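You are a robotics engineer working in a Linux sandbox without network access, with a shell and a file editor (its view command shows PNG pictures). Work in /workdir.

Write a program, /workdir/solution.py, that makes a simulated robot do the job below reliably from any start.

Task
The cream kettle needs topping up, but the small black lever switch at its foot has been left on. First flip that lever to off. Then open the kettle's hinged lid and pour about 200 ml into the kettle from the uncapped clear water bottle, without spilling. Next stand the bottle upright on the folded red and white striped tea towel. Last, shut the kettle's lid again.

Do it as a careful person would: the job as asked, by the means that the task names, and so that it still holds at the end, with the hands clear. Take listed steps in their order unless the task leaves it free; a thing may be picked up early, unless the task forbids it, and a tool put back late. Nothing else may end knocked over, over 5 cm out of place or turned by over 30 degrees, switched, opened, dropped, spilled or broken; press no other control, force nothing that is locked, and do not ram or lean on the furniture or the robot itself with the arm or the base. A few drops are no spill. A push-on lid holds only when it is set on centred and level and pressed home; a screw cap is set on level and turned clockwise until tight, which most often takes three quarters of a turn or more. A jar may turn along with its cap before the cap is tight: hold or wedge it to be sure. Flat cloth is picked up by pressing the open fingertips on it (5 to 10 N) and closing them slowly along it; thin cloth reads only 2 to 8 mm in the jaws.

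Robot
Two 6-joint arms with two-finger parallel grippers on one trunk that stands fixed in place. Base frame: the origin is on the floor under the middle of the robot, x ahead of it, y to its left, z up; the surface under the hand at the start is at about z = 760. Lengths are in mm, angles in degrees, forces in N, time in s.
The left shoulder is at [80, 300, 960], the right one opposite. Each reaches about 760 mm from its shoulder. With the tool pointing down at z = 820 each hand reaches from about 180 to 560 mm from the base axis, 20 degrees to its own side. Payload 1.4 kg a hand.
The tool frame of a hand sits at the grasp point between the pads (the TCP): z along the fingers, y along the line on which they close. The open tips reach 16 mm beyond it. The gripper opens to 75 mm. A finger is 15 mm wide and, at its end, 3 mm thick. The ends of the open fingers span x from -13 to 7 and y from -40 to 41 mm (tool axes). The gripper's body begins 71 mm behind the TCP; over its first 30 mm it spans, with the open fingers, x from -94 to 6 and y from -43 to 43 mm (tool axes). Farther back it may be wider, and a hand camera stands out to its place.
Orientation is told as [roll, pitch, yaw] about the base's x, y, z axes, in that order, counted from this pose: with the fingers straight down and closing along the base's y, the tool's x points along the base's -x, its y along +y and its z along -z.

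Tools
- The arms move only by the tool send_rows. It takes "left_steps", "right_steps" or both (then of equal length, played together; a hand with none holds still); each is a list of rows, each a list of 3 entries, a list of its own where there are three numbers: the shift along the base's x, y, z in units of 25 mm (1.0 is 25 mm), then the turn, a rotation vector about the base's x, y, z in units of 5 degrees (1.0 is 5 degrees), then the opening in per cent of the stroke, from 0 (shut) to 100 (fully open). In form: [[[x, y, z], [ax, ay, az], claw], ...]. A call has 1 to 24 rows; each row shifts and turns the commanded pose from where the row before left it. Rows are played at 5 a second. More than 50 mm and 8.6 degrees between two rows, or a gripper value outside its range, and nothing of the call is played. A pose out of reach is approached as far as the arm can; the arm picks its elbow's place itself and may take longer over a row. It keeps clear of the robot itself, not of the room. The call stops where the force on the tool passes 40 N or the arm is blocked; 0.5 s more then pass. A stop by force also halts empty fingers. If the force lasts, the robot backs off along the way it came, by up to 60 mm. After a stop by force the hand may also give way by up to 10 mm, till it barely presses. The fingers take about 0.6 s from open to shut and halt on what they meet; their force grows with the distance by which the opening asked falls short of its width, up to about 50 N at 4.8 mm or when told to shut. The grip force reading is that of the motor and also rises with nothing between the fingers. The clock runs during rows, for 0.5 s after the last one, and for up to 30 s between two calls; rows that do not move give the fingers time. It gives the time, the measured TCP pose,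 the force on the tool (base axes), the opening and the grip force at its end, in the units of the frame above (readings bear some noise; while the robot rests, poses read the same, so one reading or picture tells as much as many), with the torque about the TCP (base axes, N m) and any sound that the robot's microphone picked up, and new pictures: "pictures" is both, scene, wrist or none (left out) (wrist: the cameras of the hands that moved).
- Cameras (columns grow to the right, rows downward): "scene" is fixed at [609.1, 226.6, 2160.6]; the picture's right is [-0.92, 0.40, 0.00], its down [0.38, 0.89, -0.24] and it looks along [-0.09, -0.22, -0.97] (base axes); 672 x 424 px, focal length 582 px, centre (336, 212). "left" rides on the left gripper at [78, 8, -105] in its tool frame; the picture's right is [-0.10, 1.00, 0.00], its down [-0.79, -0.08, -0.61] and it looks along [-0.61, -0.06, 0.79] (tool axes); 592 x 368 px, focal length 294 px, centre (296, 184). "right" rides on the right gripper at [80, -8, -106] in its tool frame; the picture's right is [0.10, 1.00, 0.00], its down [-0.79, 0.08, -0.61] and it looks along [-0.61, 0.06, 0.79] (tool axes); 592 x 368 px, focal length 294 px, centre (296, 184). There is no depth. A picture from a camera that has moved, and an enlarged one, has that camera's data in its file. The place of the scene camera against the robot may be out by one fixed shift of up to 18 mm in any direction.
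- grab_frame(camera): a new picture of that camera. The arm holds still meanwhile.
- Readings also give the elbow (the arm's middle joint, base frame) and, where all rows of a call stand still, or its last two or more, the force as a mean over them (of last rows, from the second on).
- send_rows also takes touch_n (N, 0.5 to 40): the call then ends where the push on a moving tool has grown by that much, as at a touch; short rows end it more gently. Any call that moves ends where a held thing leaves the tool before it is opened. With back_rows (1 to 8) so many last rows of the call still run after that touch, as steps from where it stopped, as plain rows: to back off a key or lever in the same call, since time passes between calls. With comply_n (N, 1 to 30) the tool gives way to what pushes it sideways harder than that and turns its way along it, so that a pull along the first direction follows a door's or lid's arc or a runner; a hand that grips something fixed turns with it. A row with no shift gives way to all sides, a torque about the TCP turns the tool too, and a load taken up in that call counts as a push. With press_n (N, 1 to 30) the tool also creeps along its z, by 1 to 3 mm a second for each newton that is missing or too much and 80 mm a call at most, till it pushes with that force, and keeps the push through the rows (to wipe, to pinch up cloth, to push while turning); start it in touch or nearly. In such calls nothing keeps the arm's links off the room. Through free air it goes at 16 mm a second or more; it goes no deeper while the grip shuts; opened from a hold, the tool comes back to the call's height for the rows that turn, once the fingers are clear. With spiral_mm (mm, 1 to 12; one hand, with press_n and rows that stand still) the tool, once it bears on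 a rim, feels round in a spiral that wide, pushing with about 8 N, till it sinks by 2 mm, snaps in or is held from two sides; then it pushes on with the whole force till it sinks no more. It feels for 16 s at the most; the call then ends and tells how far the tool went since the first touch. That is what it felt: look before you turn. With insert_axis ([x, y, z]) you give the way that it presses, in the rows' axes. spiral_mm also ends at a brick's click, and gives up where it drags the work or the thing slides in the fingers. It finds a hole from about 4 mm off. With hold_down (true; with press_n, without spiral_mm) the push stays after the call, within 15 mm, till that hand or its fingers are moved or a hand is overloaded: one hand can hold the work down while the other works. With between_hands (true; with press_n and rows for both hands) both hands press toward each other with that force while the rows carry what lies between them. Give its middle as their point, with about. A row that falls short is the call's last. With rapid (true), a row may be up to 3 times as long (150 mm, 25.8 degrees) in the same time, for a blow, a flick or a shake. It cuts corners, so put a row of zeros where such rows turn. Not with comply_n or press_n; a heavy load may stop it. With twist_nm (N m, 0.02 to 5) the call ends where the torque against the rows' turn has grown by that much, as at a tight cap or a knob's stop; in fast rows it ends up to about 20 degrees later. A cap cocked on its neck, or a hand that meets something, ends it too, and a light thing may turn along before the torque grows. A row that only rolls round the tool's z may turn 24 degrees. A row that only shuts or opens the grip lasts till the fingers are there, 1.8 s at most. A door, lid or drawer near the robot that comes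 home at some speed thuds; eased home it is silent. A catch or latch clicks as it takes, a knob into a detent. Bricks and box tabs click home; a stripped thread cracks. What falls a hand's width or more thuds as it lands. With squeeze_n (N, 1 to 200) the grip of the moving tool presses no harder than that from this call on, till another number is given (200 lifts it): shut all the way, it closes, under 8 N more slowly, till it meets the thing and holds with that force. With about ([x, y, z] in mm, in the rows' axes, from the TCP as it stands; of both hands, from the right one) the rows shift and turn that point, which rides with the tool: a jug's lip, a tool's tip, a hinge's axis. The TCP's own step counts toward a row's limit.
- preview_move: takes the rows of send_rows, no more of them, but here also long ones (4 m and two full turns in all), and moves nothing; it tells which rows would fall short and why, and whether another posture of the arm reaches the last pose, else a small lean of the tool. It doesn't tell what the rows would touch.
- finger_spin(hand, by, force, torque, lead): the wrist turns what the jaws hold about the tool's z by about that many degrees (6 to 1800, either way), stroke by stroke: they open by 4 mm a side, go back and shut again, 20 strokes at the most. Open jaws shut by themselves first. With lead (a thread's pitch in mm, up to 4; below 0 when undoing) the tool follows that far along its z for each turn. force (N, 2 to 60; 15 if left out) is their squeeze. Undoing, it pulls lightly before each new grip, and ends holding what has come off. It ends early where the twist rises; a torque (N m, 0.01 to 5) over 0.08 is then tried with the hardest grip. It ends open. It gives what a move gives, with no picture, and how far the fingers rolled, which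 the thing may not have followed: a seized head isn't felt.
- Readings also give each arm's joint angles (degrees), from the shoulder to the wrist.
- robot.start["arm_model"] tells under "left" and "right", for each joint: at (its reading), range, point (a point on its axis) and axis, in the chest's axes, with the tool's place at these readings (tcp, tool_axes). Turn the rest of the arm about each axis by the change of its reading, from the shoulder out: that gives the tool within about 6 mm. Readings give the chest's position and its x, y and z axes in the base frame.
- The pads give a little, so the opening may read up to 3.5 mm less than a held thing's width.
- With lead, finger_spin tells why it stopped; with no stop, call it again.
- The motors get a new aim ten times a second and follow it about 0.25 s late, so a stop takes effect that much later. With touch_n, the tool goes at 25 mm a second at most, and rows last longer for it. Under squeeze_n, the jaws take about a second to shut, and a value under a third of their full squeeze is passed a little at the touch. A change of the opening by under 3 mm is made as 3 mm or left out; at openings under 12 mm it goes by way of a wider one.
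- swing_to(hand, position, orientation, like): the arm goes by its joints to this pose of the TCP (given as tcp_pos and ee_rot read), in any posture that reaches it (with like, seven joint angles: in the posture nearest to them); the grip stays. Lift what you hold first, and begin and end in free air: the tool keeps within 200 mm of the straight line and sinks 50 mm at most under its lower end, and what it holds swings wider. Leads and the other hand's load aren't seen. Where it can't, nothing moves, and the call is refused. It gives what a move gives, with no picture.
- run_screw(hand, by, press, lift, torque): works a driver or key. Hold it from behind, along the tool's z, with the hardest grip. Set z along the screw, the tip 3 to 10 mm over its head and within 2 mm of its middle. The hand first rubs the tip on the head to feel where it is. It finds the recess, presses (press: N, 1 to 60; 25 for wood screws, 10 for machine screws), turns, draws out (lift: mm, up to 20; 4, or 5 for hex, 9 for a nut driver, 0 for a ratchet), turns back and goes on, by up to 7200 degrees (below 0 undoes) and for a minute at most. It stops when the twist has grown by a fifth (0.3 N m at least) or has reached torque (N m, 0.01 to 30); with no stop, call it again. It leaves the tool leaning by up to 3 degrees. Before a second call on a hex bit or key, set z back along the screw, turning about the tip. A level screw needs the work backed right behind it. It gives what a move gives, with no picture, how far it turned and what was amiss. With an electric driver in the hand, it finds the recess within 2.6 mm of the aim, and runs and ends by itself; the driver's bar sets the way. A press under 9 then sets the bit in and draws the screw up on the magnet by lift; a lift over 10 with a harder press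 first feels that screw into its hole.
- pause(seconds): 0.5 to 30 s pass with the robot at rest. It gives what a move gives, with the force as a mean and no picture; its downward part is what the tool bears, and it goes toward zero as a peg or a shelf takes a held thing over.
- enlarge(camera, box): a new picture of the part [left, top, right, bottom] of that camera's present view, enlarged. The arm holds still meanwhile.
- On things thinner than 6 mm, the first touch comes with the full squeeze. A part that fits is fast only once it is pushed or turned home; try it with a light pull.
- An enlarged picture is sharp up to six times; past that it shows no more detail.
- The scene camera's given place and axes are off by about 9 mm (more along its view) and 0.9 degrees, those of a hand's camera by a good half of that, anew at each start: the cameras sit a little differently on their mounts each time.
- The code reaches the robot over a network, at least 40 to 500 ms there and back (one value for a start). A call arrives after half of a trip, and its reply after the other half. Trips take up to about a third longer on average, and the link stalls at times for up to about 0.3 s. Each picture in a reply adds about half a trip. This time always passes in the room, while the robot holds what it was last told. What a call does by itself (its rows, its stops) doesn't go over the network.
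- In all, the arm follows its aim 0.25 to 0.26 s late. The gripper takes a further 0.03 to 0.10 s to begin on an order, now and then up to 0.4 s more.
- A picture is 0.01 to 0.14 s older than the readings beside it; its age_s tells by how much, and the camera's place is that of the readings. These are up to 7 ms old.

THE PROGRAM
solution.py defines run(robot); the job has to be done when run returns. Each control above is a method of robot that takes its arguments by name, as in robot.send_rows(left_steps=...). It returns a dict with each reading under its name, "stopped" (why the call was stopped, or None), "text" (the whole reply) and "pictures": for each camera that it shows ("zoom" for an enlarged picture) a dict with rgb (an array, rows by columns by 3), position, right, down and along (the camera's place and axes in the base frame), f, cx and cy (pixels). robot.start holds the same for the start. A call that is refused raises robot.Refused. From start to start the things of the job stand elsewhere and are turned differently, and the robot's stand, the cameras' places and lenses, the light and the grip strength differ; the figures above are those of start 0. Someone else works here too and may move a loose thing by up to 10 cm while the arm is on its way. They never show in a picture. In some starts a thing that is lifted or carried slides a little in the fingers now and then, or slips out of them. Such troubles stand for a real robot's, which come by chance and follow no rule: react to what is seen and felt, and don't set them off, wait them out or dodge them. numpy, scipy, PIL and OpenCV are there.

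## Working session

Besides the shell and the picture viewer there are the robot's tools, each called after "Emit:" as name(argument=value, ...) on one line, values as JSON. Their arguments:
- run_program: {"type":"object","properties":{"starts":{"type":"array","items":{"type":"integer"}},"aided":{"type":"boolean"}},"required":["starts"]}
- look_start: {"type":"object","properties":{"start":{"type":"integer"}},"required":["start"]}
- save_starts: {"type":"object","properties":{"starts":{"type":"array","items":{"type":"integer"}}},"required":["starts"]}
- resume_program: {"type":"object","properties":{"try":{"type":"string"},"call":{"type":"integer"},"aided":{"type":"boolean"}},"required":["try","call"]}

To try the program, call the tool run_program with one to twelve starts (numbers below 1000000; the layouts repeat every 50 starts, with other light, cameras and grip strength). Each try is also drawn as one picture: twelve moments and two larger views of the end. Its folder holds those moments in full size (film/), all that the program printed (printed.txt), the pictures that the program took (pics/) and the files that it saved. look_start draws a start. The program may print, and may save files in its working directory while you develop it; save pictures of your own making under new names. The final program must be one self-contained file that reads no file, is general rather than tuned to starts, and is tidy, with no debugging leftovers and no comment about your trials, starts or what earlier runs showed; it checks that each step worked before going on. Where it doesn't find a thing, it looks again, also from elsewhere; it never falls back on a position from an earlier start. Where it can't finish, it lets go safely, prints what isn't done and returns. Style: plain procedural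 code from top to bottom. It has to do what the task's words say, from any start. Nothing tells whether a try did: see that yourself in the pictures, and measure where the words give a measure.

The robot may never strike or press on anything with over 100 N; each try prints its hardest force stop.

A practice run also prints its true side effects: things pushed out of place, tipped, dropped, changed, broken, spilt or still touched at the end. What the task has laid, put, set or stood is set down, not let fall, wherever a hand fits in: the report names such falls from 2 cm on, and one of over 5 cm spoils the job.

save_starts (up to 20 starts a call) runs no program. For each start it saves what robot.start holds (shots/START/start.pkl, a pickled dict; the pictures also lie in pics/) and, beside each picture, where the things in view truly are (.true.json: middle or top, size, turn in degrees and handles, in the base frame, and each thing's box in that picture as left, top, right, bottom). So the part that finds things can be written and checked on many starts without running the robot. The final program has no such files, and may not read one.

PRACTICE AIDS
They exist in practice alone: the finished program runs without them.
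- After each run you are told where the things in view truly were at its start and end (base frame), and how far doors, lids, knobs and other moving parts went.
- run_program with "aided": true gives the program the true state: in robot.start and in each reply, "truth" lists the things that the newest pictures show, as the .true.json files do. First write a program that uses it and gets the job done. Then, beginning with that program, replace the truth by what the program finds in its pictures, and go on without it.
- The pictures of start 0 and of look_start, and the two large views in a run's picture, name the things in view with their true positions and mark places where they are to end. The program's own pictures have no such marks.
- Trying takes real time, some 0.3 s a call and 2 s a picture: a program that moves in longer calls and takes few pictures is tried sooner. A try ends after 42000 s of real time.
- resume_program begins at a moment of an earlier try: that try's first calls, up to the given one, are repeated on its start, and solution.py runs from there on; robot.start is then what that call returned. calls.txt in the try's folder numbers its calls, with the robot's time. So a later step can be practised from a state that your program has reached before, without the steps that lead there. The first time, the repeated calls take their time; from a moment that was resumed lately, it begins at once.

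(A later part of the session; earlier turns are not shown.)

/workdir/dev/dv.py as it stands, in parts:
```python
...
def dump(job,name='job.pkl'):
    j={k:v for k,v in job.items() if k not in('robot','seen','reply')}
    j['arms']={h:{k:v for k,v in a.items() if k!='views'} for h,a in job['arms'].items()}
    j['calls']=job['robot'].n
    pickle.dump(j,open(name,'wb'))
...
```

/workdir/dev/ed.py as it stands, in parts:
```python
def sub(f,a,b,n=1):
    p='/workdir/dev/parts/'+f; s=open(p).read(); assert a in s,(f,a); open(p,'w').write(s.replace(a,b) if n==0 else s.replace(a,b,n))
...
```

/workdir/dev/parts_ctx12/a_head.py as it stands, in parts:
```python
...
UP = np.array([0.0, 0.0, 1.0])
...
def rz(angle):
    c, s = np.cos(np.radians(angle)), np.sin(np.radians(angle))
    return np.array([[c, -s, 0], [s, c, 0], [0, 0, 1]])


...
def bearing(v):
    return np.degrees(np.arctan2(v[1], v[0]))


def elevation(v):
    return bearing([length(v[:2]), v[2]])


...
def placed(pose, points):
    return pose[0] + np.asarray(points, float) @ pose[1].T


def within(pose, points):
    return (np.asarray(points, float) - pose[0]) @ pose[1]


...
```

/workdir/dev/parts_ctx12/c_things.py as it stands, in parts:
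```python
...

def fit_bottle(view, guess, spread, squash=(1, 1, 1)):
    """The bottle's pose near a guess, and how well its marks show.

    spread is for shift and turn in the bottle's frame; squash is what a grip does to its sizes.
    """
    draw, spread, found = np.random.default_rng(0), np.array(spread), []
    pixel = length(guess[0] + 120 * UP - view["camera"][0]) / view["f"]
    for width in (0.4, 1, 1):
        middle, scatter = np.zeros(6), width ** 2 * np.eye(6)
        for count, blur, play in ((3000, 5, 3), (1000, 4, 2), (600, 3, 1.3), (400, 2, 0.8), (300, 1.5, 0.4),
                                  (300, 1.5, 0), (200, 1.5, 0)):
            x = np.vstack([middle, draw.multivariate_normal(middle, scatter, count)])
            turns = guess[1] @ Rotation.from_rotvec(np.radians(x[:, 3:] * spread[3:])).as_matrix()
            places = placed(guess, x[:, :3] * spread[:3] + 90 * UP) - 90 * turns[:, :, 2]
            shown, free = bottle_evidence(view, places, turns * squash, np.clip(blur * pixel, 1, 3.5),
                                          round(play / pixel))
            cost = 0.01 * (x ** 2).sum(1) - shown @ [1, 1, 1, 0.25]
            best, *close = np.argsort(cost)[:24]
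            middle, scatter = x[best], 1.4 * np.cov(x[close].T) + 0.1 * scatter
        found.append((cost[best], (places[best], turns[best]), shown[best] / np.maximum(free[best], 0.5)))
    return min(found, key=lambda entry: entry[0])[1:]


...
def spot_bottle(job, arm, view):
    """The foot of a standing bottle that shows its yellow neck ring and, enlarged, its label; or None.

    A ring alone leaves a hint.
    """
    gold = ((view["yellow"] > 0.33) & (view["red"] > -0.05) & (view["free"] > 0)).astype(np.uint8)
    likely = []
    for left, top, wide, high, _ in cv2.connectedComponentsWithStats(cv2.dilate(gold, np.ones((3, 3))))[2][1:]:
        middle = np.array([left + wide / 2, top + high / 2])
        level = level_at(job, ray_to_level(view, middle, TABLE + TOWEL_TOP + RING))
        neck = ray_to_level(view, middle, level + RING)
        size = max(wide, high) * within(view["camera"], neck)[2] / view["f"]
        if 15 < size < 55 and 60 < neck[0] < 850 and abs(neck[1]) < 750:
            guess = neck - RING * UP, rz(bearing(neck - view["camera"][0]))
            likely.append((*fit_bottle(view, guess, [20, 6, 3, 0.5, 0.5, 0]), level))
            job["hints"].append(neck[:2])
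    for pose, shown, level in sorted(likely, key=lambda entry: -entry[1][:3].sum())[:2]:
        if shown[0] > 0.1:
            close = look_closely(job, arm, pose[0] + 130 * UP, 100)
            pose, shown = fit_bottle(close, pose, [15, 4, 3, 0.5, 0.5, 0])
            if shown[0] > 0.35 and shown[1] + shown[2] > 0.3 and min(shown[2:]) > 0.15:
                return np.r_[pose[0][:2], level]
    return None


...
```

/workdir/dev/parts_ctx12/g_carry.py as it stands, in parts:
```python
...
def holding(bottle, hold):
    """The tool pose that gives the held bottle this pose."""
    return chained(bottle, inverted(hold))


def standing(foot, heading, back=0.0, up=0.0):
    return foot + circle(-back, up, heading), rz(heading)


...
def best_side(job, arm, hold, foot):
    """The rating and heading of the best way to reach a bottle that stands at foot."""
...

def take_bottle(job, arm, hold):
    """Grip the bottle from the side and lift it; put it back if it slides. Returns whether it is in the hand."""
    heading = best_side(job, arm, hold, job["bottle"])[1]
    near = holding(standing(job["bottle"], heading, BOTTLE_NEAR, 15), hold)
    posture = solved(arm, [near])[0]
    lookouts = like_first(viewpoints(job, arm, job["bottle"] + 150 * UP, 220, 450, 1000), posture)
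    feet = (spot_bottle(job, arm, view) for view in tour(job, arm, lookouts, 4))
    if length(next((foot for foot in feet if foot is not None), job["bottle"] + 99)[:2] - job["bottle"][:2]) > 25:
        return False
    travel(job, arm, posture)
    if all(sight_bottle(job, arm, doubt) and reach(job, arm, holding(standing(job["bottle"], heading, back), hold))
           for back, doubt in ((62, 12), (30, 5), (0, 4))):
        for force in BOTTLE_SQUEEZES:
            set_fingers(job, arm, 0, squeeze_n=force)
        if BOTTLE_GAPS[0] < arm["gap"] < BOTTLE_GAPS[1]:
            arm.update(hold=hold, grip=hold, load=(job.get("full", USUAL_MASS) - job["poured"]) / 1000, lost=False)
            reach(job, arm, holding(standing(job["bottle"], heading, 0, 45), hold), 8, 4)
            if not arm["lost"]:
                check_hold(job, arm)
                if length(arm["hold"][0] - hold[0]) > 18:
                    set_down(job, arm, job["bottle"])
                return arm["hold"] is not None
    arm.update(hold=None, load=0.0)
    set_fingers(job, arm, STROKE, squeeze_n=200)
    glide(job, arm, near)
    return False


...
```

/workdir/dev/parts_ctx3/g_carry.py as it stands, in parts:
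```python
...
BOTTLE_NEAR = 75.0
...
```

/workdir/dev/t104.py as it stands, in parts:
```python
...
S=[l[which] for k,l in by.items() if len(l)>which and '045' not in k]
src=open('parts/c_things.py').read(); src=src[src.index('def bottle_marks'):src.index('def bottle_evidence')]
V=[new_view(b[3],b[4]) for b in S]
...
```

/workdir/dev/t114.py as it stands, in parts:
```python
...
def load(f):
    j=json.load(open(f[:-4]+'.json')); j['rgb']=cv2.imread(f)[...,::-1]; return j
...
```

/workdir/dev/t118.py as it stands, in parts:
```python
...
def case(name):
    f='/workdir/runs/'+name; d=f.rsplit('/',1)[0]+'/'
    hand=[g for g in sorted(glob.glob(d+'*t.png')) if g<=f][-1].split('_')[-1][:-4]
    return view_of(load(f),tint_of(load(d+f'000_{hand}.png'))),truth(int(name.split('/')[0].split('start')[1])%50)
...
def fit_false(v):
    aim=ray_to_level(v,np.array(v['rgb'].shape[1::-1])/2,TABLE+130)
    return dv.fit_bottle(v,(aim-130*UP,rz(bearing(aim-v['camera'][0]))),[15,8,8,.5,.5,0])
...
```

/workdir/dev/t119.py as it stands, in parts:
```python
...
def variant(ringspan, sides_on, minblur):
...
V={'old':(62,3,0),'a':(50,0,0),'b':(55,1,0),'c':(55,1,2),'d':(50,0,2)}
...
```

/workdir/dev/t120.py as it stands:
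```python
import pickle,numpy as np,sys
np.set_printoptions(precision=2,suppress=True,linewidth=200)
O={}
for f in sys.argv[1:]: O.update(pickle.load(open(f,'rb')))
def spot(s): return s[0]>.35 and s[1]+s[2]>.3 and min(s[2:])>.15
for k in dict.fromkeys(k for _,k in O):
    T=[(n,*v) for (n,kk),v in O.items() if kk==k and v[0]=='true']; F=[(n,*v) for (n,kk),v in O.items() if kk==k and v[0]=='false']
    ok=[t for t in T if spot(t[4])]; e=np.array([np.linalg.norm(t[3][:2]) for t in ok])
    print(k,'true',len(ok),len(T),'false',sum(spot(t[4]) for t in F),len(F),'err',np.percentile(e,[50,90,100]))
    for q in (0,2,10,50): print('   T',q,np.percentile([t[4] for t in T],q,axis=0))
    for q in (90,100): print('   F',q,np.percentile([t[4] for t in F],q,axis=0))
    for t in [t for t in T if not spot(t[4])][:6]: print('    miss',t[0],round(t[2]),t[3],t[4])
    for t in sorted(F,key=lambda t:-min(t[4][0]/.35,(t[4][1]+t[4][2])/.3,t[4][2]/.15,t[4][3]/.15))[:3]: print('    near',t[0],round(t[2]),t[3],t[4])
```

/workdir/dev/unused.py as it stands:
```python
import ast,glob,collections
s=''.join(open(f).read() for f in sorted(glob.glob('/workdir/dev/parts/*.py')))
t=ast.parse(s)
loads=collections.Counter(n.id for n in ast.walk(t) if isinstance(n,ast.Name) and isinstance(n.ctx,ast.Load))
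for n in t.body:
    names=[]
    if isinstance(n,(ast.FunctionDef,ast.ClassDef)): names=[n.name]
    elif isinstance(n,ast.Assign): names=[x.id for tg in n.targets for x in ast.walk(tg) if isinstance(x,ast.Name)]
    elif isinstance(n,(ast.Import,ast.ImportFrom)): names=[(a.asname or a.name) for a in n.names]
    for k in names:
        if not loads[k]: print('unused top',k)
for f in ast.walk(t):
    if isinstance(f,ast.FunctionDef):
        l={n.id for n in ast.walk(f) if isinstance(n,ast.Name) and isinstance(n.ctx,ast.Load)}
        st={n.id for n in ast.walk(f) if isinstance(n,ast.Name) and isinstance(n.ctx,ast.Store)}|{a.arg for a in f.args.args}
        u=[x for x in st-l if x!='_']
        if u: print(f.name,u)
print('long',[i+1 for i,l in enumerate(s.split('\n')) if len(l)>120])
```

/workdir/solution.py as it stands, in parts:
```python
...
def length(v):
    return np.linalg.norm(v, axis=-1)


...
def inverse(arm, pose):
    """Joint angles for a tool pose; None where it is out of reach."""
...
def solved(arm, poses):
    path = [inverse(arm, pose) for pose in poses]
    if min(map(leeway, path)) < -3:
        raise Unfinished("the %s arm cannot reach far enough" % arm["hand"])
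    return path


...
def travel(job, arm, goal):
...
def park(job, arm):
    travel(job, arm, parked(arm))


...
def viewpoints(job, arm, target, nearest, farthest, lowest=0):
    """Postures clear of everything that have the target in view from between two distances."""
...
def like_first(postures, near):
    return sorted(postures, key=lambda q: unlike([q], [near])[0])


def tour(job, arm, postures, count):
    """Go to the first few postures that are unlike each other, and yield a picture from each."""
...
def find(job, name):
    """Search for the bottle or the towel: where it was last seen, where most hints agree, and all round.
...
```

```bash
cd /workdir/dev; export OMP_NUM_THREADS=1; cat > t122.py <<'EOF'
from t119 import *
rng=np.random.default_rng(1); part=int(sys.argv[1])
names=[d[0] for d in D if d[1]=='true' and '21017' in d[0]]; print(names)
names=['058_start21017/pics/%s_zoom.png'%n for n in('344','373','259')]+[d[0] for d in D if d[1]=='true' and d[2]>46]
for name in names[part::2]:
    v,foot=case(name); dv.bottle_marks=variant(*V['c'])
    cands=[]
    for dz in (-15,0,15):
        p,sh=dv.fit_bottle(v,(foot+dz*UP,rz(bearing(foot-v['camera'][0]))),[25,25,20,3,3,0]); cands.append(dv.fit_bottle(v,p,[20,4,14,3,3,0]))
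    p0,s0=max(cands,key=lambda c:c[1]@[1,1,1,.25]); print(name,round(-elevation(foot+90*UP-v['camera'][0])),p0[0]-foot,s0)
    G=[(placed(p0,rng.normal(size=3)*[6,2,2]),p0[1]@Rotation.from_rotvec(np.radians(rng.normal(size=3)*[.6,.6,0])).as_matrix()) for _ in range(5)]
    for k in V:
        dv.bottle_marks=variant(*V[k]); S=np.array([dv.fit_bottle(v,g,[15,4,3,.5,.5,0])[1] for g in G])
        print('   ',k,sum(s[0]>.35 and s[1]+s[2]>.3 and min(s[2:])>.15 for s in S),S.min(0),S.max(0))
EOF
python3 t122.py 0 > o0.txt & python3 t122.py 1 > o1.txt; wait; cat o0.txt o1.txt
```

```text
['058_start21017/pics/066_zoom.png', '058_start21017/pics/131_zoom.png', '058_start21017/pics/259_zoom.png']
058_start21017/pics/344_zoom.png 45 [  7.3  -12.19   8.17] [0.85 0.18 0.19 0.55]
    old 2 [0.61 0.11 0.18 0.54] [0.62 0.12 0.18 0.55]
    a 4 [1.   0.12 0.18 0.54] [1.   0.12 0.18 0.55]
    b 4 [0.84 0.12 0.18 0.53] [0.85 0.12 0.19 0.55]
    c 5 [0.85 0.17 0.19 0.54] [0.85 0.18 0.2  0.56]
    d 5 [1.   0.17 0.2  0.53] [1.   0.18 0.2  0.56]
058_start21017/pics/259_zoom.png 45 [  7.1  -12.43   6.8 ] [0.84 0.17 0.18 0.58]
    old 0 [0.6  0.11 0.17 0.57] [0.62 0.12 0.18 0.58]
    a 0 [0.99 0.1  0.17 0.56] [1.   0.11 0.18 0.57]
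    b 0 [0.83 0.1  0.18 0.56] [0.84 0.11 0.18 0.58]
    c 5 [0.83 0.16 0.18 0.56] [0.84 0.17 0.19 0.58]
    d 5 [0.99 0.16 0.18 0.57] [1.   0.17 0.2  0.58]
050_start215/pics/057_zoom.png 53 [-0.69  2.02  5.48] [0.83 0.24 0.26 0.33]
    old 5 [0.63 0.07 0.22 0.31] [0.67 0.16 0.24 0.37]
    a 5 [0.96 0.09 0.22 0.31] [0.98 0.16 0.24 0.35]
    b 5 [0.81 0.1  0.21 0.3 ] [0.84 0.16 0.22 0.35]
    c 5 [0.82 0.22 0.25 0.31] [0.84 0.24 0.26 0.35]
    d 5 [0.97 0.23 0.25 0.31] [0.98 0.25 0.27 0.35]
053_start1016/pics/073_zoom.png 54 [ -0.39 -12.19 -28.51] [0.95 0.32 0.1  0.51]
    old 0 [0.91 0.19 0.12 0.51] [0.92 0.19 0.13 0.55]
    a 0 [1.   0.19 0.13 0.52] [1.   0.19 0.14 0.53]
    b 0 [0.96 0.19 0.13 0.51] [0.96 0.2  0.13 0.54]
    c 0 [0.95 0.31 0.1  0.5 ] [0.96 0.32 0.11 0.51]
    d 0 [1.   0.31 0.11 0.49] [1.   0.32 0.11 0.53]
058_start20003/pics/130_zoom.png 54 [-18.35  17.6   -8.12] [0.97 0.21 0.03 0.53]
    old 0 [0.92 0.12 0.03 0.41] [0.92 0.13 0.05 0.52]
    a 0 [1.   0.12 0.04 0.46] [1.   0.12 0.06 0.53]
    b 0 [0.96 0.12 0.04 0.41] [0.97 0.14 0.06 0.53]
    c 0 [0.97 0.2  0.03 0.47] [0.97 0.21 0.04 0.53]
    d 0 [1.   0.2  0.04 0.48] [1.   0.22 0.05 0.54]
043_start53/pics/091_zoom.png 51 [ 1.12 12.17 23.47] [0.87 0.22 0.3  0.63]
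    old 5 [0.67 0.09 0.28 0.6 ] [0.72 0.13 0.32 0.64]
    a 5 [0.98 0.09 0.3  0.61] [1.   0.15 0.32 0.65]
    b 5 [0.86 0.09 0.28 0.61] [0.88 0.14 0.32 0.64]
    c 5 [0.86 0.21 0.28 0.59] [0.89 0.23 0.31 0.63]
    d 5 [0.99 0.2  0.3  0.58] [1.   0.23 0.31 0.63]
048_start103/pics/290_zoom.png 52 [-10.61  16.58  23.2 ] [0.85 0.2  0.31 0.69]
    old 5 [0.6  0.09 0.28 0.62] [0.67 0.14 0.3  0.68]
    a 5 [0.98 0.11 0.28 0.58] [1.   0.14 0.3  0.67]
    b 5 [0.82 0.09 0.28 0.6 ] [0.86 0.13 0.3  0.67]
    c 5 [0.82 0.2  0.29 0.64] [0.86 0.22 0.31 0.67]
    d 5 [0.99 0.2  0.31 0.65] [1.   0.23 0.32 0.68]
054_start11041/pics/218_zoom.png 46 [ 8.5  -2.82  9.31] [0.83 0.19 0.32 0.45]
    old 5 [0.62 0.09 0.29 0.39] [0.68 0.13 0.32 0.5 ]
    a 5 [0.96 0.1  0.31 0.44] [0.98 0.13 0.31 0.47]
    b 5 [0.81 0.11 0.29 0.41] [0.83 0.13 0.3  0.44]
    c 5 [0.82 0.19 0.3  0.43] [0.83 0.21 0.32 0.44]
    d 5 [0.96 0.2  0.31 0.44] [0.98 0.21 0.32 0.47]
['058_start21017/pics/066_zoom.png', '058_start21017/pics/131_zoom.png', '058_start21017/pics/259_zoom.png']
058_start21017/pics/373_zoom.png 45 [  7.13 -11.37   9.42] [0.84 0.17 0.18 0.55]
    old 1 [0.59 0.12 0.18 0.54] [0.62 0.12 0.18 0.55]
    a 0 [0.99 0.12 0.18 0.54] [0.99 0.12 0.18 0.55]
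    b 0 [0.84 0.11 0.17 0.52] [0.84 0.12 0.18 0.55]
    c 5 [0.84 0.17 0.18 0.54] [0.84 0.17 0.18 0.56]
    d 5 [0.99 0.17 0.18 0.54] [1.   0.18 0.18 0.56]
035_start24/pics/213_zoom.png 47 [-1.45  5.05  9.73] [0.84 0.22 0.31 0.63]
    old 5 [0.62 0.13 0.28 0.63] [0.63 0.15 0.29 0.66]
    a 5 [0.99 0.13 0.28 0.61] [0.99 0.15 0.28 0.67]
    b 5 [0.82 0.14 0.27 0.61] [0.83 0.15 0.29 0.68]
    c 5 [0.83 0.21 0.3  0.6 ] [0.84 0.22 0.31 0.67]
    d 5 [0.99 0.21 0.3  0.61] [1.   0.22 0.31 0.67]
053_start1016/pics/066_zoom.png 54 [ 25.66  -2.02 -30.47] [0.92 0.28 0.16 0.4 ]
    old 0 [0.86 0.18 0.14 0.37] [0.88 0.18 0.15 0.39]
    a 0 [0.99 0.18 0.14 0.37] [1.   0.18 0.14 0.4 ]
    b 0 [0.93 0.18 0.13 0.38] [0.93 0.19 0.14 0.39]
    c 5 [0.92 0.28 0.16 0.38] [0.93 0.28 0.16 0.4 ]
    d 3 [0.99 0.27 0.15 0.38] [1.   0.28 0.16 0.42]
053_start1016/pics/180_zoom.png 55 [  0.61 -14.44 -33.  ] [0.94 0.3  0.17 0.46]
    old 5 [0.89 0.18 0.15 0.39] [0.89 0.2  0.16 0.43]
    a 5 [0.99 0.19 0.16 0.43] [1.   0.19 0.16 0.44]
    b 5 [0.94 0.19 0.15 0.39] [0.95 0.2  0.16 0.43]
    c 4 [0.94 0.29 0.15 0.43] [0.95 0.31 0.17 0.49]
    d 5 [0.99 0.3  0.17 0.47] [1.   0.31 0.17 0.48]
043_start25/pics/057_zoom.png 49 [  5.28 -16.73  10.1 ] [0.84 0.27 0.35 0.79]
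    old 5 [0.64 0.12 0.33 0.74] [0.67 0.18 0.35 0.78]
    a 5 [0.98 0.16 0.33 0.75] [0.99 0.19 0.33 0.8 ]
    b 5 [0.82 0.12 0.33 0.75] [0.87 0.19 0.33 0.79]
    c 5 [0.83 0.24 0.33 0.75] [0.88 0.28 0.35 0.8 ]
    d 5 [0.99 0.26 0.35 0.75] [0.99 0.28 0.36 0.81]
044_start94/pics/061_zoom.png 46 [-1.22 16.48  1.  ] [0.86 0.21 0.32 0.54]
    old 5 [0.65 0.07 0.25 0.51] [0.7  0.13 0.27 0.56]
    a 5 [0.98 0.08 0.27 0.51] [0.99 0.14 0.28 0.58]
    b 5 [0.85 0.07 0.26 0.49] [0.87 0.13 0.28 0.56]
    c 5 [0.86 0.19 0.3  0.53] [0.87 0.22 0.32 0.58]
    d 5 [0.99 0.2  0.31 0.53] [1.   0.22 0.33 0.59]
048_start117/pics/237_zoom.png 46 [  7.   -12.13  12.06] [0.85 0.2  0.28 0.71]
    old 5 [0.6  0.12 0.26 0.69] [0.63 0.14 0.29 0.73]
    a 5 [0.98 0.12 0.27 0.7 ] [1.   0.14 0.28 0.72]
    b 5 [0.84 0.13 0.26 0.7 ] [0.84 0.14 0.28 0.72]
    c 5 [0.84 0.18 0.27 0.7 ] [0.85 0.2  0.29 0.73]
    d 5 [0.99 0.18 0.28 0.71] [1.   0.2  0.29 0.73]
055_start18003/pics/189_zoom.png 51 [-11.26  14.52  21.77] [0.88 0.29 0.35 0.6 ]
    old 5 [0.67 0.14 0.33 0.6 ] [0.72 0.19 0.37 0.66]
    a 5 [0.98 0.19 0.35 0.58] [0.99 0.2  0.36 0.62]
    b 5 [0.85 0.15 0.34 0.59] [0.87 0.19 0.36 0.63]
    c 5 [0.86 0.28 0.35 0.61] [0.88 0.29 0.36 0.66]
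    d 5 [0.99 0.28 0.37 0.59] [0.99 0.29 0.38 0.64]
```

```bash
cd /workdir/dev; export OMP_NUM_THREADS=1; cat > t123.py <<'EOF'
from t119 import *
old=variant(*V['old'])
W={'e':lambda eye,b:old(eye,max(b,2)),'g':lambda eye,b:old(eye,max(b,2.6))}
out={}; rng=np.random.default_rng(1); part=int(sys.argv[2])
for d in [d for d in D+[('058_start21017/pics/%s_zoom.png'%n,'true',45) for n in(344,373)] if d[1]!='side'][part::2]:
    v,foot=case(d[0]); dv.bottle_marks=variant(*V['c'])
    if d[1]=='true':
        cands=[]
        for dz in (-15,0,15):
            p,sh=dv.fit_bottle(v,(foot+dz*UP,rz(bearing(foot-v['camera'][0]))),[25,25,20,3,3,0]); cands.append(dv.fit_bottle(v,p,[20,4,14,3,3,0]))
        p0,s0=max(cands,key=lambda c:c[1]@[1,1,1,.25])
        g=placed(p0,rng.normal(size=3)*[5,2,2]),p0[1]@Rotation.from_rotvec(np.radians(rng.normal(size=3)*[.4,.4,0])).as_matrix()
    for k in W:
        dv.bottle_marks=W[k]
        if d[1]=='true': p,sh=dv.fit_bottle(v,g,[15,4,3,.5,.5,0]); out[d[0],k]=(d[1],d[2],within(p0,p[0]),sh)
        else: p,sh=fit_false(v); out[d[0],k]=(d[1],d[2],p[0]-foot,sh)
pickle.dump(out,open(sys.argv[1],'wb'))
EOF
time (python3 t123.py ve.pkl 0 & python3 t123.py vf.pkl 1; wait); python3 t120.py ve.pkl vf.pkl;  python3 -c "
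import pickle,numpy as np
for f in('ve','vf'):
  for k,v in pickle.load(open(f+'.pkl','rb')).items():
    if '21017' in k[0]: print(k,v[0],v[3].round(2))"
```

```text
e true 167 170 false 0 207 err [1.48 2.68 3.81]
   T 0 [ 0.63 -0.1   0.04  0.34]
   T 2 [0.67 0.17 0.16 0.4 ]
   T 10 [0.74 0.22 0.31 0.49]
   T 50 [0.82 0.34 0.44 0.69]
   F 90 [0.83 0.03 0.06 0.56]
   F 100 [0.98 0.14 0.37 0.84]
    miss 058_start20003/pics/130_zoom.png 54 [ 0.53  1.11 -1.22] [0.73 0.19 0.04 0.49]
    miss 053_start1016/pics/073_zoom.png 54 [-1.28  0.55  2.3 ] [0.77 0.3  0.12 0.53]
    miss 053_start1016/pics/180_zoom.png 55 [ 2.92  0.88 -3.91] [0.85 0.3  0.14 0.51]
    near 055_start18003/pics/110_zoom.png 13 [ 322.09 -680.22    4.44] [0.36 0.02 0.19 0.18]
    near 048_start103/pics/238_zoom.png 15 [ 319.3  -620.08   -1.78] [0.75 0.1  0.07 0.15]
    near 055_start18003/pics/088_zoom.png 15 [ 265.06 -605.43    2.32] [0.74 0.1  0.05 0.25]
g true 166 170 false 0 207 err [1.74 2.97 4.62]
   T 0 [ 0.62 -0.09  0.05  0.28]
   T 2 [0.65 0.17 0.15 0.4 ]
   T 10 [0.72 0.24 0.3  0.51]
   T 50 [0.86 0.34 0.44 0.71]
   F 90 [0.93 0.03 0.07 0.6 ]
   F 100 [1.   0.15 0.39 0.86]
    miss 058_start20003/pics/130_zoom.png 54 [-0.14  1.29 -0.97] [0.68 0.21 0.05 0.47]
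    miss 053_start1016/pics/066_zoom.png 54 [-0.49 -0.99 -0.98] [0.69 0.26 0.14 0.5 ]
    miss 053_start1016/pics/073_zoom.png 54 [-0.1   1.6   1.57] [0.72 0.33 0.08 0.55]
    miss 053_start1016/pics/180_zoom.png 55 [ 1.64 -0.83 -1.14] [0.74 0.3  0.14 0.63]
    near 048_start103/pics/238_zoom.png 15 [ 321.07 -618.24   -2.81] [0.74 0.12 0.1  0.19]
    near 055_start18003/pics/110_zoom.png 13 [ 319.99 -690.77    2.75] [0.36 0.06 0.07 0.57]
    near 058_start20003/pics/088_zoom.png 20 [ 252.49 -630.25    7.81] [ 0.31 -0.    0.13  0.3 ]
('058_start21017/pics/066_zoom.png', 'e') true [0.79 0.38 0.49 0.74]
('058_start21017/pics/066_zoom.png', 'g') true [0.82 0.38 0.49 0.8 ]
('058_start21017/pics/258_zoom.png', 'e') false [0.41 0.   0.   0.06]
('058_start21017/pics/258_zoom.png', 'g') false [0.41 0.   0.   0.12]
('058_start21017/pics/263_zoom.png', 'e') false [ 0.53  0.01 -0.    0.39]
('058_start21017/pics/263_zoom.png', 'g') false [ 0.57  0.01 -0.01  0.42]
('058_start21017/pics/373_zoom.png', 'e') true [0.65 0.17 0.19 0.67]
('058_start21017/pics/373_zoom.png', 'g') true [0.63 0.17 0.17 0.74]
('058_start21017/pics/131_zoom.png', 'e') true [0.77 0.34 0.46 0.71]
('058_start21017/pics/131_zoom.png', 'g') true [0.8  0.34 0.46 0.74]
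('058_start21017/pics/259_zoom.png', 'e') true [0.69 0.17 0.19 0.68]
('058_start21017/pics/259_zoom.png', 'g') true [0.65 0.17 0.18 0.75]
('058_start21017/pics/264_zoom.png', 'e') false [0.37 0.   0.   0.49]
('058_start21017/pics/264_zoom.png', 'g') false [0.42 0.   0.02 0.55]
('058_start21017/pics/344_zoom.png', 'e') true [0.68 0.18 0.19 0.69]
('058_start21017/pics/344_zoom.png', 'g') true [0.64 0.17 0.19 0.76]
real	2m50.507s
user	4m51.151s
sys	0m36.350s
```

```bash
cd /workdir/dev; export OMP_NUM_THREADS=1; cat > e1.py <<'EOF'
from ed import *
sub('c_things.py','''def fit_bottle(view, guess, spread, squash=(1, 1, 1)):
    """The bottle's pose near a guess, and how well its marks show.

    spread is for shift and turn in the bottle's frame; squash is what a grip does to its sizes.
''','''def fit_bottle(view, guess, spread, squash=(1, 1, 1), finest=1):
    """The bottle's pose near a guess, and how well its marks show.

    spread is for shift and turn in the bottle's frame; squash is what a grip does to its sizes;
    finest is the least detail that the picture can be trusted to show.
''')
sub('c_things.py','np.clip(blur * pixel, 1, 3.5),','np.clip(blur * pixel, finest, 3.5),')
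sub('c_things.py','fit_bottle(close, pose, [15, 4, 3, 0.5, 0.5, 0])','fit_bottle(close, pose, [15, 4, 3, 0.5, 0.5, 0], finest=2)')
sub('g_carry.py','''def take_bottle(job, arm, hold):
    """Grip the bottle from the side and lift it; put it back if it slides. Returns whether it is in the hand."""
    heading = best_side(job, arm, hold, job["bottle"])[1]
    near = holding(standing(job["bottle"], heading, BOTTLE_NEAR, 15), hold)
    posture = solved(arm, [near])[0]
    lookouts = like_first(viewpoints(job, arm, job["bottle"] + 150 * UP, 220, 450, 1000), posture)
    feet = (spot_bottle(job, arm, view) for view in tour(job, arm, lookouts, 4))
    if length(next((foot for foot in feet if foot is not None), job["bottle"] + 99)[:2] - job["bottle"][:2]) > 25:
        return False
    travel(job, arm, posture)
''','''def watch_bottle(job, arm, near):
    """Note it if the bottle has been moved: look with this hand, from a posture like the one given, or else search."""
    lookouts = like_first(viewpoints(job, arm, job["bottle"] + 150 * UP, 220, 450, 1000), near)
    for view in tour(job, arm, lookouts, 4):
        foot = spot_bottle(job, arm, view)
        if foot is not None:
            if length((foot - job["bottle"])[:2]) > 25:
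                job["bottle"] = foot
            return
    park(job, arm)
    find(job, "bottle")


def take_bottle(job, arm, hold):
    """Grip the bottle from the side and lift it; put it back if it slides. Returns whether it is in the hand."""
    heading = best_side(job, arm, hold, job["bottle"])[1]
    watch_bottle(job, arm, inverse(arm, holding(standing(job["bottle"], heading, BOTTLE_NEAR, 15), hold)))
    rating, heading = best_side(job, arm, hold, job["bottle"])
    if rating <= 0:
        return False
    near = holding(standing(job["bottle"], heading, BOTTLE_NEAR, 15), hold)
    travel(job, arm, inverse(arm, near))
''')
EOF
python3 e1.py; python3 unused.py; python3 build.py final; awk 'length>120' ../solution.py; diff final_v2.py ../solution.py; sed -n '/^def solved/,/^def /p;/^def inverse/,/^def /p' parts/*.py
```

```text
spot_towel ['arm']
long []
1801 lines
742c742
< def fit_bottle(view, guess, spread, squash=(1, 1, 1)):
---
> def fit_bottle(view, guess, spread, squash=(1, 1, 1), finest=1):
745c745,746
<     spread is for shift and turn in the bottle's frame; squash is what a grip does to its sizes.
---
>     spread is for shift and turn in the bottle's frame; squash is what a grip does to its sizes;
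>     finest is the least detail that the picture can be trusted to show.
756c757
<             shown, free = bottle_evidence(view, places, turns * squash, np.clip(blur * pixel, 1, 3.5),
---
>             shown, free = bottle_evidence(view, places, turns * squash, np.clip(blur * pixel, finest, 3.5),
796c797
<             pose, shown = fit_bottle(close, pose, [15, 4, 3, 0.5, 0.5, 0])
---
>             pose, shown = fit_bottle(close, pose, [15, 4, 3, 0.5, 0.5, 0], finest=2)
1594a1596,1608
> def watch_bottle(job, arm, near):
>     """Note it if the bottle has been moved: look with this hand, from a posture like the one given, or else search."""
>     lookouts = like_first(viewpoints(job, arm, job["bottle"] + 150 * UP, 220, 450, 1000), near)
>     for view in tour(job, arm, lookouts, 4):
>         foot = spot_bottle(job, arm, view)
>         if foot is not None:
>             if length((foot - job["bottle"])[:2]) > 25:
>                 job["bottle"] = foot
>             return
>     park(job, arm)
>     find(job, "bottle")
> 
> 
1598,1602c1612,1614
<     near = holding(standing(job["bottle"], heading, BOTTLE_NEAR, 15), hold)
<     posture = solved(arm, [near])[0]
<     lookouts = like_first(viewpoints(job, arm, job["bottle"] + 150 * UP, 220, 450, 1000), posture)
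<     feet = (spot_bottle(job, arm, view) for view in tour(job, arm, lookouts, 4))
<     if length(next((foot for foot in feet if foot is not None), job["bottle"] + 99)[:2] - job["bottle"][:2]) > 25:
---
>     watch_bottle(job, arm, inverse(arm, holding(standing(job["bottle"], heading, BOTTLE_NEAR, 15), hold)))
>     rating, heading = best_side(job, arm, hold, job["bottle"])
>     if rating <= 0:
1604c1616,1617
<     travel(job, arm, posture)
---
>     near = holding(standing(job["bottle"], heading, BOTTLE_NEAR, 15), hold)
>     travel(job, arm, inverse(arm, near))
def inverse(arm, pose):
    """Joint angles for a tool pose; None where it is out of reach."""
    palm = pose[0] - pose[1] @ arm["tcp"] - arm["root"]
    swing = bearing(palm)
    axes = rz(-swing) @ pose[1]
    sideways = np.degrees(np.arcsin(np.clip(axes[1, 2], -1, 1)))
    pitch = bearing([axes[0, 2], -axes[2, 2]])
    roll = bearing((pointing(0, pitch) @ rx(-sideways)).T @ axes[:, 0])
    out = np.hypot(palm[0], palm[1]) - 20 - 74 * np.cos(np.radians(pitch))
    up = palm[2] + 74 * np.sin(np.radians(pitch))
    forearm = np.hypot(245, 60)
    cosine = (out ** 2 + up ** 2 - 264 ** 2 - forearm ** 2) / (2 * 264 * forearm)
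    if abs(cosine) > 1:
        return None
    bend = np.arccos(cosine)
    lean = bearing([up, out]) - bearing([264 + forearm * cosine, forearm * np.sin(bend)])
    elbow = np.degrees(bend) + bearing([245, 60])
    return np.array([swing, lean, elbow, pitch + 90 - lean - elbow, sideways, roll])


def leeway(q):
def solved(arm, poses):
    path = [inverse(arm, pose) for pose in poses]
    if min(map(leeway, path)) < -3:
        raise Unfinished("the %s arm cannot reach far enough" % arm["hand"])
    return path


def glide(job, arm, pose, speed=15.0, **options):
```

```bash
cd /workdir/dev; export OMP_NUM_THREADS=1; cat > e1.py <<'EOF'
from ed import *
sub('g_carry.py','watch_bottle(job, arm, inverse(arm, holding(standing(job["bottle"], heading, BOTTLE_NEAR, 15), hold)))','watch_bottle(job, arm, solved(arm, [holding(standing(job["bottle"], heading, BOTTLE_NEAR, 15), hold)])[0])')
EOF
python3 e1.py; python3 unused.py; python3 build.py final; cp ../solution.py final_v3.py; df -h /workdir | tail -1
```

```text
spot_towel ['arm']
long []
1801 lines
/dev/vda        252G  8.2G   74G  11% /
```

Emit:
run_program(starts=[21017,25003,26016,27017,28044,29045])

```text
start 21017: the program ran to its end; ended at 931 s after 357 calls; force stops 0; side effects: none; picture: runs/059_start21017/film.png
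truly, at the start (base frame, mm): kettle switch middle [615.0, 28.0, 789.0], turned to 14.0 degrees (shut 0.0, open 14.0); kettle lid middle [646.0, 132.0, 975.0], turned to -0.0 degrees (shut 0.0, open 82.0); water bottle middle [284.0, 148.0, 866.0], turned 157.0 degrees; kettle middle [666.0, 112.0, 874.0], turned -45.0 degrees; folded tea towel middle [513.0, -127.0, 768.0], turned -7.0 degrees; creased handkerchief middle [439.0, 435.0, 777.0], its own corners [[241.0, 432.0, 778.0], [426.0, 250.0, 780.0], [618.0, 434.0, 777.0], [432.0, 615.0, 781.0]], 100% lying open; table ironing board middle [435.0, 435.0, 768.0], turned -45.0 degrees; lid middle [636.0, -212.0, 766.0], turned -45.0 degrees; lid middle [707.0, -354.0, 913.0], turned -45.0 degrees; kettle base middle [643.0, 134.0, 771.0], turned -45.0 degrees; coffee jar middle [707.0, -354.0, 841.0], turned -45.0 degrees; kettle cord middle [758.0, 250.0, 791.0]; dial middle [764.0, -226.0, 808.0], turned to 0.0 degrees (shut 0.0, open 355.0); kitchen timer middle [764.0, -226.0, 777.0], turned -45.0 degrees; grey lead plug middle [215.0, 621.0, 763.0], turned 158.0 degrees; teaspoon middle [643.0, -21.0, 767.0], turned -33.0 degrees
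truly, at the end (base frame, mm): kettle switch middle [620.0, 24.0, 798.0], turned to 0.0 degrees (shut 0.0, open 14.0); kettle lid middle [648.0, 131.0, 975.0], turned to -0.0 degrees (shut 0.0, open 82.0); water bottle middle [497.0, -122.0, 883.0], turned -167.0 degrees; kettle middle [668.0, 111.0, 874.0], turned -43.0 degrees; folded tea towel middle [513.0, -127.0, 768.0], turned -7.0 degrees; creased handkerchief middle [439.0, 435.0, 777.0], its own corners [[241.0, 432.0, 778.0], [426.0, 250.0, 780.0], [618.0, 434.0, 777.0], [432.0, 615.0, 781.0]], 100% lying open; table ironing board middle [435.0, 435.0, 768.0], turned -45.0 degrees
truly, parts that move: kettle switch turns from 0 (shut) to 14 (open) degrees: 14 at the start, -0 to 14 on the way, 0 at the end; kettle lid turns from 0 (shut) to 82 (open) degrees: -0 at the start, -0 to 82 on the way, -0 at the end; dial turns from 0 (shut) to 355 (open) degrees: 0 at the start, 0 to 0 on the way, 0 at the end; spray bottle trigger turns from 0 (shut) to 20 (open) degrees: -0 at the start, -0 to -0 on the way, -0 at the end; desk fan speed dial turns from 0 (shut) to 120 (open) degrees: 0 at the start, 0 to 0 on the way, 0 at the end; iron heat dial turns from 0 (shut) to 270 (open) degrees: 0 at the start, 0 to 0 on the way, 0 at the end; desk fan vanes turns from 0 (shut) to 180 (open) degrees: 0 at the start, 0 to 0 on the way, 0 at the end
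Done; about 226 ml were poured.

start 25003: the program ran to its end; ended at 1464 s after 737 calls; force stops 0; side effects: none; picture: runs/059_start25003/film.png
truly, at the start (base frame, mm): kettle switch middle [438.0, 346.0, 789.0], turned to 14.0 degrees (shut 0.0, open 14.0); kettle lid middle [470.0, 450.0, 975.0], turned to -0.0 degrees (shut 0.0, open 82.0); water bottle middle [161.0, 554.0, 866.0], turned 39.0 degrees; kettle middle [489.0, 430.0, 874.0], turned -45.0 degrees; folded tea towel middle [234.0, 209.0, 768.0], turned 51.0 degrees; teaspoon middle [467.0, 297.0, 767.0], turned -33.0 degrees; kettle base middle [467.0, 453.0, 771.0], turned -45.0 degrees; lid middle [460.0, 106.0, 766.0], turned -45.0 degrees; lid middle [530.0, -35.0, 913.0], turned -45.0 degrees; coffee jar middle [530.0, -35.0, 841.0], turned -45.0 degrees; dial middle [587.0, 92.0, 808.0], turned to 0.0 degrees (shut 0.0, open 355.0); kitchen timer middle [587.0, 92.0, 777.0], turned -45.0 degrees; kettle cord middle [581.0, 569.0, 791.0]; sponge middle [707.0, 127.0, 776.0]; spray bottle trigger middle [769.0, 240.0, 985.0], turned to -0.0 degrees (shut 0.0, open 20.0); spray bottle middle [799.0, 219.0, 895.0], turned -35.0 degrees
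truly, at the end (base frame, mm): kettle switch middle [440.0, 345.0, 798.0], turned to 0.0 degrees (shut 0.0, open 14.0); kettle lid middle [470.0, 451.0, 975.0], turned to -0.0 degrees (shut 0.0, open 82.0); water bottle middle [229.0, 205.0, 883.0], turned -136.0 degrees; kettle middle [490.0, 431.0, 874.0], turned -44.0 degrees; folded tea towel middle [234.0, 209.0, 768.0], turned 51.0 degrees; teaspoon middle [467.0, 297.0, 767.0], turned -33.0 degrees; lid middle [530.0, -35.0, 913.0], turned -45.0 degrees; kettle base middle [467.0, 453.0, 771.0], turned -45.0 degrees; lid middle [460.0, 106.0, 766.0], turned -45.0 degrees; coffee jar middle [530.0, -35.0, 841.0], turned -45.0 degrees; dial middle [587.0, 92.0, 808.0], turned to 0.0 degrees (shut 0.0, open 355.0)
truly, parts that move: kettle switch turns from 0 (shut) to 14 (open) degrees: 14 at the start, -0 to 14 on the way, 0 at the end; kettle lid turns from 0 (shut) to 82 (open) degrees: -0 at the start, -0 to 82 on the way, -0 at the end; dial turns from 0 (shut) to 355 (open) degrees: 0 at the start, 0 to 0 on the way, 0 at the end; spray bottle trigger turns from 0 (shut) to 20 (open) degrees: -0 at the start, -0 to -0 on the way, -0 at the end; desk fan speed dial turns from 0 (shut) to 120 (open) degrees: 0 at the start, 0 to 0 on the way, 0 at the end; desk fan vanes turns from 0 (shut) to 180 (open) degrees: 0 at the start, 0 to 0 on the way, 0 at the end; iron heat dial turns from 0 (shut) to 270 (open) degrees: 0 at the start, 0 to 0 on the way, 0 at the end
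Done; about 177 ml were poured.

start 26016: the program ran to its end; ended at 724 s after 287 calls; force stops 0; side effects: none; picture: runs/059_start26016/film.png
truly, at the start (base frame, mm): kettle switch middle [554.0, -65.0, 789.0], turned to 14.0 degrees (shut 0.0, open 14.0); kettle lid middle [651.0, -13.0, 975.0], turned to -0.0 degrees (shut 0.0, open 82.0); water bottle middle [395.0, 207.0, 866.0], turned -71.0 degrees; kettle middle [650.0, -41.0, 874.0], turned -90.0 degrees; folded tea towel middle [379.0, -32.0, 768.0], turned 24.0 degrees; lid middle [350.0, -400.0, 913.0], turned -90.0 degrees; dial middle [480.0, -350.0, 808.0], turned to 0.0 degrees (shut 0.0, open 355.0); lid middle [400.0, -250.0, 766.0], turned -90.0 degrees; coffee jar middle [350.0, -400.0, 841.0], turned -90.0 degrees; kitchen timer middle [480.0, -350.0, 777.0], turned -90.0 degrees; teaspoon middle [540.0, -120.0, 767.0], turned -78.0 degrees; sponge middle [590.0, -410.0, 776.0]; creased handkerchief middle [718.0, 347.0, 777.0], its own corners [[576.0, 485.0, 778.0], [578.0, 226.0, 780.0], [843.0, 220.0, 777.0], [841.0, 479.0, 781.0]], 100% lying open; table ironing board middle [715.0, 350.0, 768.0], turned -90.0 degrees; spray bottle middle [720.0, -410.0, 895.0], turned -80.0 degrees; kettle base middle [650.0, -10.0, 771.0], turned -90.0 degrees
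truly, at the end (base frame, mm): kettle switch middle [550.0, -59.0, 798.0], turned to 0.0 degrees (shut 0.0, open 14.0); kettle lid middle [648.0, -10.0, 975.0], turned to -0.0 degrees (shut 0.0, open 82.0); water bottle middle [372.0, -45.0, 883.0], turned -59.0 degrees; kettle middle [647.0, -38.0, 874.0], turned -92.0 degrees; folded tea towel middle [379.0, -32.0, 768.0], turned 24.0 degrees; lid middle [350.0, -400.0, 913.0], turned -90.0 degrees; coffee jar middle [350.0, -400.0, 841.0], turned -90.0 degrees; lid middle [400.0, -250.0, 766.0], turned -90.0 degrees; dial middle [480.0, -350.0, 808.0], turned to 0.0 degrees (shut 0.0, open 355.0); kitchen timer middle [480.0, -350.0, 777.0], turned -90.0 degrees; teaspoon middle [540.0, -120.0, 767.0], turned -78.0 degrees; sponge middle [590.0, -410.0, 776.0]; spray bottle trigger middle [714.0, -374.0, 985.0], turned to -0.0 degrees (shut 0.0, open 20.0)
truly, parts that move: kettle switch turns from 0 (shut) to 14 (open) degrees: 14 at the start, -0 to 14 on the way, 0 at the end; kettle lid turns from 0 (shut) to 82 (open) degrees: -0 at the start, -0 to 82 on the way, -0 at the end; dial turns from 0 (shut) to 355 (open) degrees: 0 at the start, 0 to 0 on the way, 0 at the end; spray bottle trigger turns from 0 (shut) to 20 (open) degrees: -0 at the start, -0 to -0 on the way, -0 at the end; desk fan vanes turns from 0 (shut) to 180 (open) degrees: 0 at the start, 0 to 0 on the way, 0 at the end; desk fan speed dial turns from 0 (shut) to 120 (open) degrees: 0 at the start, 0 to 0 on the way, 0 at the end
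Done; about 204 ml were poured.

start 27017: the program ran to its end; ended at 756 s after 326 calls; force stops 0; side effects: none; picture: runs/059_start27017/film.png
truly, at the start (base frame, mm): kettle switch middle [615.0, 28.0, 789.0], turned to 14.0 degrees (shut 0.0, open 14.0); kettle lid middle [646.0, 132.0, 975.0], turned to -0.0 degrees (shut 0.0, open 82.0); water bottle middle [284.0, 148.0, 866.0], turned 157.0 degrees; kettle middle [666.0, 112.0, 874.0], turned -45.0 degrees; folded tea towel middle [513.0, -127.0, 768.0], turned -7.0 degrees; creased handkerchief middle [439.0, 435.0, 777.0], its own corners [[241.0, 432.0, 778.0], [426.0, 250.0, 780.0], [618.0, 434.0, 777.0], [432.0, 615.0, 781.0]], 100% lying open; table ironing board middle [435.0, 435.0, 768.0], turned -45.0 degrees; lid middle [636.0, -212.0, 766.0], turned -45.0 degrees; kettle base middle [643.0, 134.0, 771.0], turned -45.0 degrees; coffee jar middle [707.0, -354.0, 841.0], turned -45.0 degrees; kettle cord middle [758.0, 250.0, 791.0]; dial middle [764.0, -226.0, 808.0], turned to 0.0 degrees (shut 0.0, open 355.0); kitchen timer middle [764.0, -226.0, 777.0], turned -45.0 degrees; teaspoon middle [643.0, -21.0, 767.0], turned -33.0 degrees; iron cord middle [722.0, 510.0, 777.0]; kettle plug middle [782.0, 406.0, 781.0], turned -43.0 degrees
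truly, at the end (base frame, mm): kettle switch middle [623.0, 22.0, 798.0], turned to 0.0 degrees (shut 0.0, open 14.0); kettle lid middle [646.0, 130.0, 975.0], turned to -0.0 degrees (shut 0.0, open 82.0); water bottle middle [499.0, -127.0, 883.0], turned 179.0 degrees; kettle middle [667.0, 111.0, 874.0], turned -40.0 degrees; folded tea towel middle [513.0, -127.0, 768.0], turned -7.0 degrees; creased handkerchief middle [439.0, 435.0, 777.0], its own corners [[241.0, 432.0, 778.0], [426.0, 250.0, 780.0], [618.0, 434.0, 777.0], [432.0, 615.0, 781.0]], 100% lying open; table ironing board middle [435.0, 435.0, 768.0], turned -45.0 degrees
truly, parts that move: kettle switch turns from 0 (shut) to 14 (open) degrees: 14 at the start, -0 to 14 on the way, 0 at the end; kettle lid turns from 0 (shut) to 82 (open) degrees: -0 at the start, -0 to 82 on the way, -0 at the end; dial turns from 0 (shut) to 355 (open) degrees: 0 at the start, 0 to 0 on the way, 0 at the end; spray bottle trigger turns from 0 (shut) to 20 (open) degrees: -0 at the start, -0 to -0 on the way, -0 at the end; desk fan speed dial turns from 0 (shut) to 120 (open) degrees: 0 at the start, 0 to 0 on the way, 0 at the end; desk fan vanes turns from 0 (shut) to 180 (open) degrees: 0 at the start, 0 to 0 on the way, 0 at the end
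Done; about 196 ml were poured.

start 28044: the program ran to its end; ended at 822 s after 352 calls; force stops 0; side effects: none; picture: runs/059_start28044/film.png
truly, at the start (base frame, mm): kettle switch middle [685.0, -43.0, 789.0], turned to 14.0 degrees (shut 0.0, open 14.0); kettle lid middle [717.0, 62.0, 975.0], turned to -0.0 degrees (shut 0.0, open 82.0); water bottle middle [327.0, 53.0, 866.0], turned 3.0 degrees; kettle middle [736.0, 41.0, 874.0], turned -45.0 degrees; folded tea towel middle [479.0, -142.0, 768.0], turned -128.0 degrees; creased handkerchief middle [510.0, 364.0, 777.0], its own corners [[312.0, 361.0, 778.0], [496.0, 179.0, 780.0], [688.0, 363.0, 777.0], [503.0, 545.0, 781.0]], 100% lying open; table ironing board middle [506.0, 364.0, 768.0], turned -45.0 degrees; mobile phone middle [177.0, 495.0, 765.0], turned 121.0 degrees; lid middle [707.0, -283.0, 766.0], turned -45.0 degrees; iron heat dial middle [583.0, 640.0, 853.0], turned to 0.0 degrees (shut 0.0, open 270.0); iron middle [573.0, 650.0, 850.0], turned -45.0 degrees; lid middle [778.0, -424.0, 913.0], turned -45.0 degrees; coffee jar middle [778.0, -424.0, 841.0], turned -45.0 degrees; teaspoon middle [714.0, -92.0, 767.0], turned -33.0 degrees; silicone iron rest middle [573.0, 651.0, 767.0], turned -45.0 degrees; grey charging lead middle [350.0, 695.0, 782.0]
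truly, at the end (base frame, mm): kettle switch middle [694.0, -47.0, 798.0], turned to 0.0 degrees (shut 0.0, open 14.0); kettle lid middle [718.0, 61.0, 975.0], turned to -0.0 degrees (shut 0.0, open 82.0); water bottle middle [477.0, -143.0, 883.0], turned 29.0 degrees; kettle middle [739.0, 42.0, 874.0], turned -41.0 degrees; folded tea towel middle [479.0, -142.0, 768.0], turned -128.0 degrees; mobile phone middle [177.0, 495.0, 765.0], turned 121.0 degrees; creased handkerchief middle [510.0, 364.0, 777.0], its own corners [[312.0, 361.0, 778.0], [496.0, 179.0, 780.0], [688.0, 363.0, 777.0], [503.0, 545.0, 781.0]], 100% lying open; table ironing board middle [506.0, 364.0, 768.0], turned -45.0 degrees; power bank middle [99.0, 559.0, 771.0], turned 153.0 degrees
truly, parts that move: kettle switch turns from 0 (shut) to 14 (open) degrees: 14 at the start, 0 to 14 on the way, 0 at the end; kettle lid turns from 0 (shut) to 82 (open) degrees: -0 at the start, -0 to 82 on the way, -0 at the end; iron heat dial turns from 0 (shut) to 270 (open) degrees: 0 at the start, 0 to 0 on the way, 0 at the end; dial turns from 0 (shut) to 355 (open) degrees: 0 at the start, 0 to 0 on the way, 0 at the end; spray bottle trigger turns from 0 (shut) to 20 (open) degrees: -0 at the start, -0 to -0 on the way, -0 at the end; desk fan vanes turns from 0 (shut) to 180 (open) degrees: 0 at the start, 0 to 0 on the way, 0 at the end; desk fan speed dial turns from 0 (shut) to 120 (open) degrees: 0 at the start, 0 to 0 on the way, 0 at the end
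Done; about 205 ml were poured.

start 29045: the program ran to its end; ended at 918 s after 387 calls; force stops 0; side effects: none; picture: runs/059_start29045/film.png
truly, at the start (base frame, mm): kettle switch middle [685.0, -43.0, 789.0], turned to 14.0 degrees (shut 0.0, open 14.0); kettle lid middle [717.0, 62.0, 975.0], turned to -0.0 degrees (shut 0.0, open 82.0); water bottle middle [354.0, -28.0, 866.0], turned -179.0 degrees; kettle middle [736.0, 41.0, 874.0], turned -45.0 degrees; folded tea towel middle [493.0, -165.0, 768.0], turned -53.0 degrees; creased handkerchief middle [510.0, 364.0, 777.0], its own corners [[312.0, 361.0, 778.0], [496.0, 179.0, 780.0], [688.0, 363.0, 777.0], [503.0, 545.0, 781.0]], 100% lying open; table ironing board middle [506.0, 364.0, 768.0], turned -45.0 degrees; lid middle [707.0, -283.0, 766.0], turned -45.0 degrees; iron middle [573.0, 650.0, 850.0], turned -45.0 degrees; lid middle [778.0, -424.0, 913.0], turned -45.0 degrees; coffee jar middle [778.0, -424.0, 841.0], turned -45.0 degrees; teaspoon middle [714.0, -92.0, 767.0], turned -33.0 degrees; silicone iron rest middle [573.0, 651.0, 767.0], turned -45.0 degrees; kettle base middle [714.0, 64.0, 771.0], turned -45.0 degrees; iron cord middle [792.0, 439.0, 777.0]; dial middle [834.0, -297.0, 808.0], turned to 0.0 degrees (shut 0.0, open 355.0)
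truly, at the end (base frame, mm): kettle switch middle [694.0, -47.0, 798.0], turned to 0.0 degrees (shut 0.0, open 14.0); kettle lid middle [717.0, 61.0, 975.0], turned to -0.0 degrees (shut 0.0, open 82.0); water bottle middle [492.0, -163.0, 883.0], turned -160.0 degrees; kettle middle [738.0, 42.0, 874.0], turned -41.0 degrees; folded tea towel middle [493.0, -165.0, 768.0], turned -53.0 degrees; creased handkerchief middle [510.0, 364.0, 777.0], its own corners [[312.0, 361.0, 778.0], [496.0, 179.0, 780.0], [688.0, 363.0, 777.0], [503.0, 545.0, 781.0]], 100% lying open; table ironing board middle [506.0, 364.0, 768.0], turned -45.0 degrees
truly, parts that move: kettle switch turns from 0 (shut) to 14 (open) degrees: 14 at the start, -0 to 14 on the way, 0 at the end; kettle lid turns from 0 (shut) to 82 (open) degrees: -0 at the start, -0 to 82 on the way, -0 at the end; dial turns from 0 (shut) to 355 (open) degrees: 0 at the start, 0 to 0 on the way, 0 at the end; spray bottle trigger turns from 0 (shut) to 20 (open) degrees: -0 at the start, -0 to -0 on the way, -0 at the end; desk fan vanes turns from 0 (shut) to 180 (open) degrees: 0 at the start, 0 to 0 on the way, 0 at the end; desk fan speed dial turns from 0 (shut) to 120 (open) degrees: 0 at the start, 0 to 0 on the way, 0 at the end
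Done; about 192 ml were poured.
```

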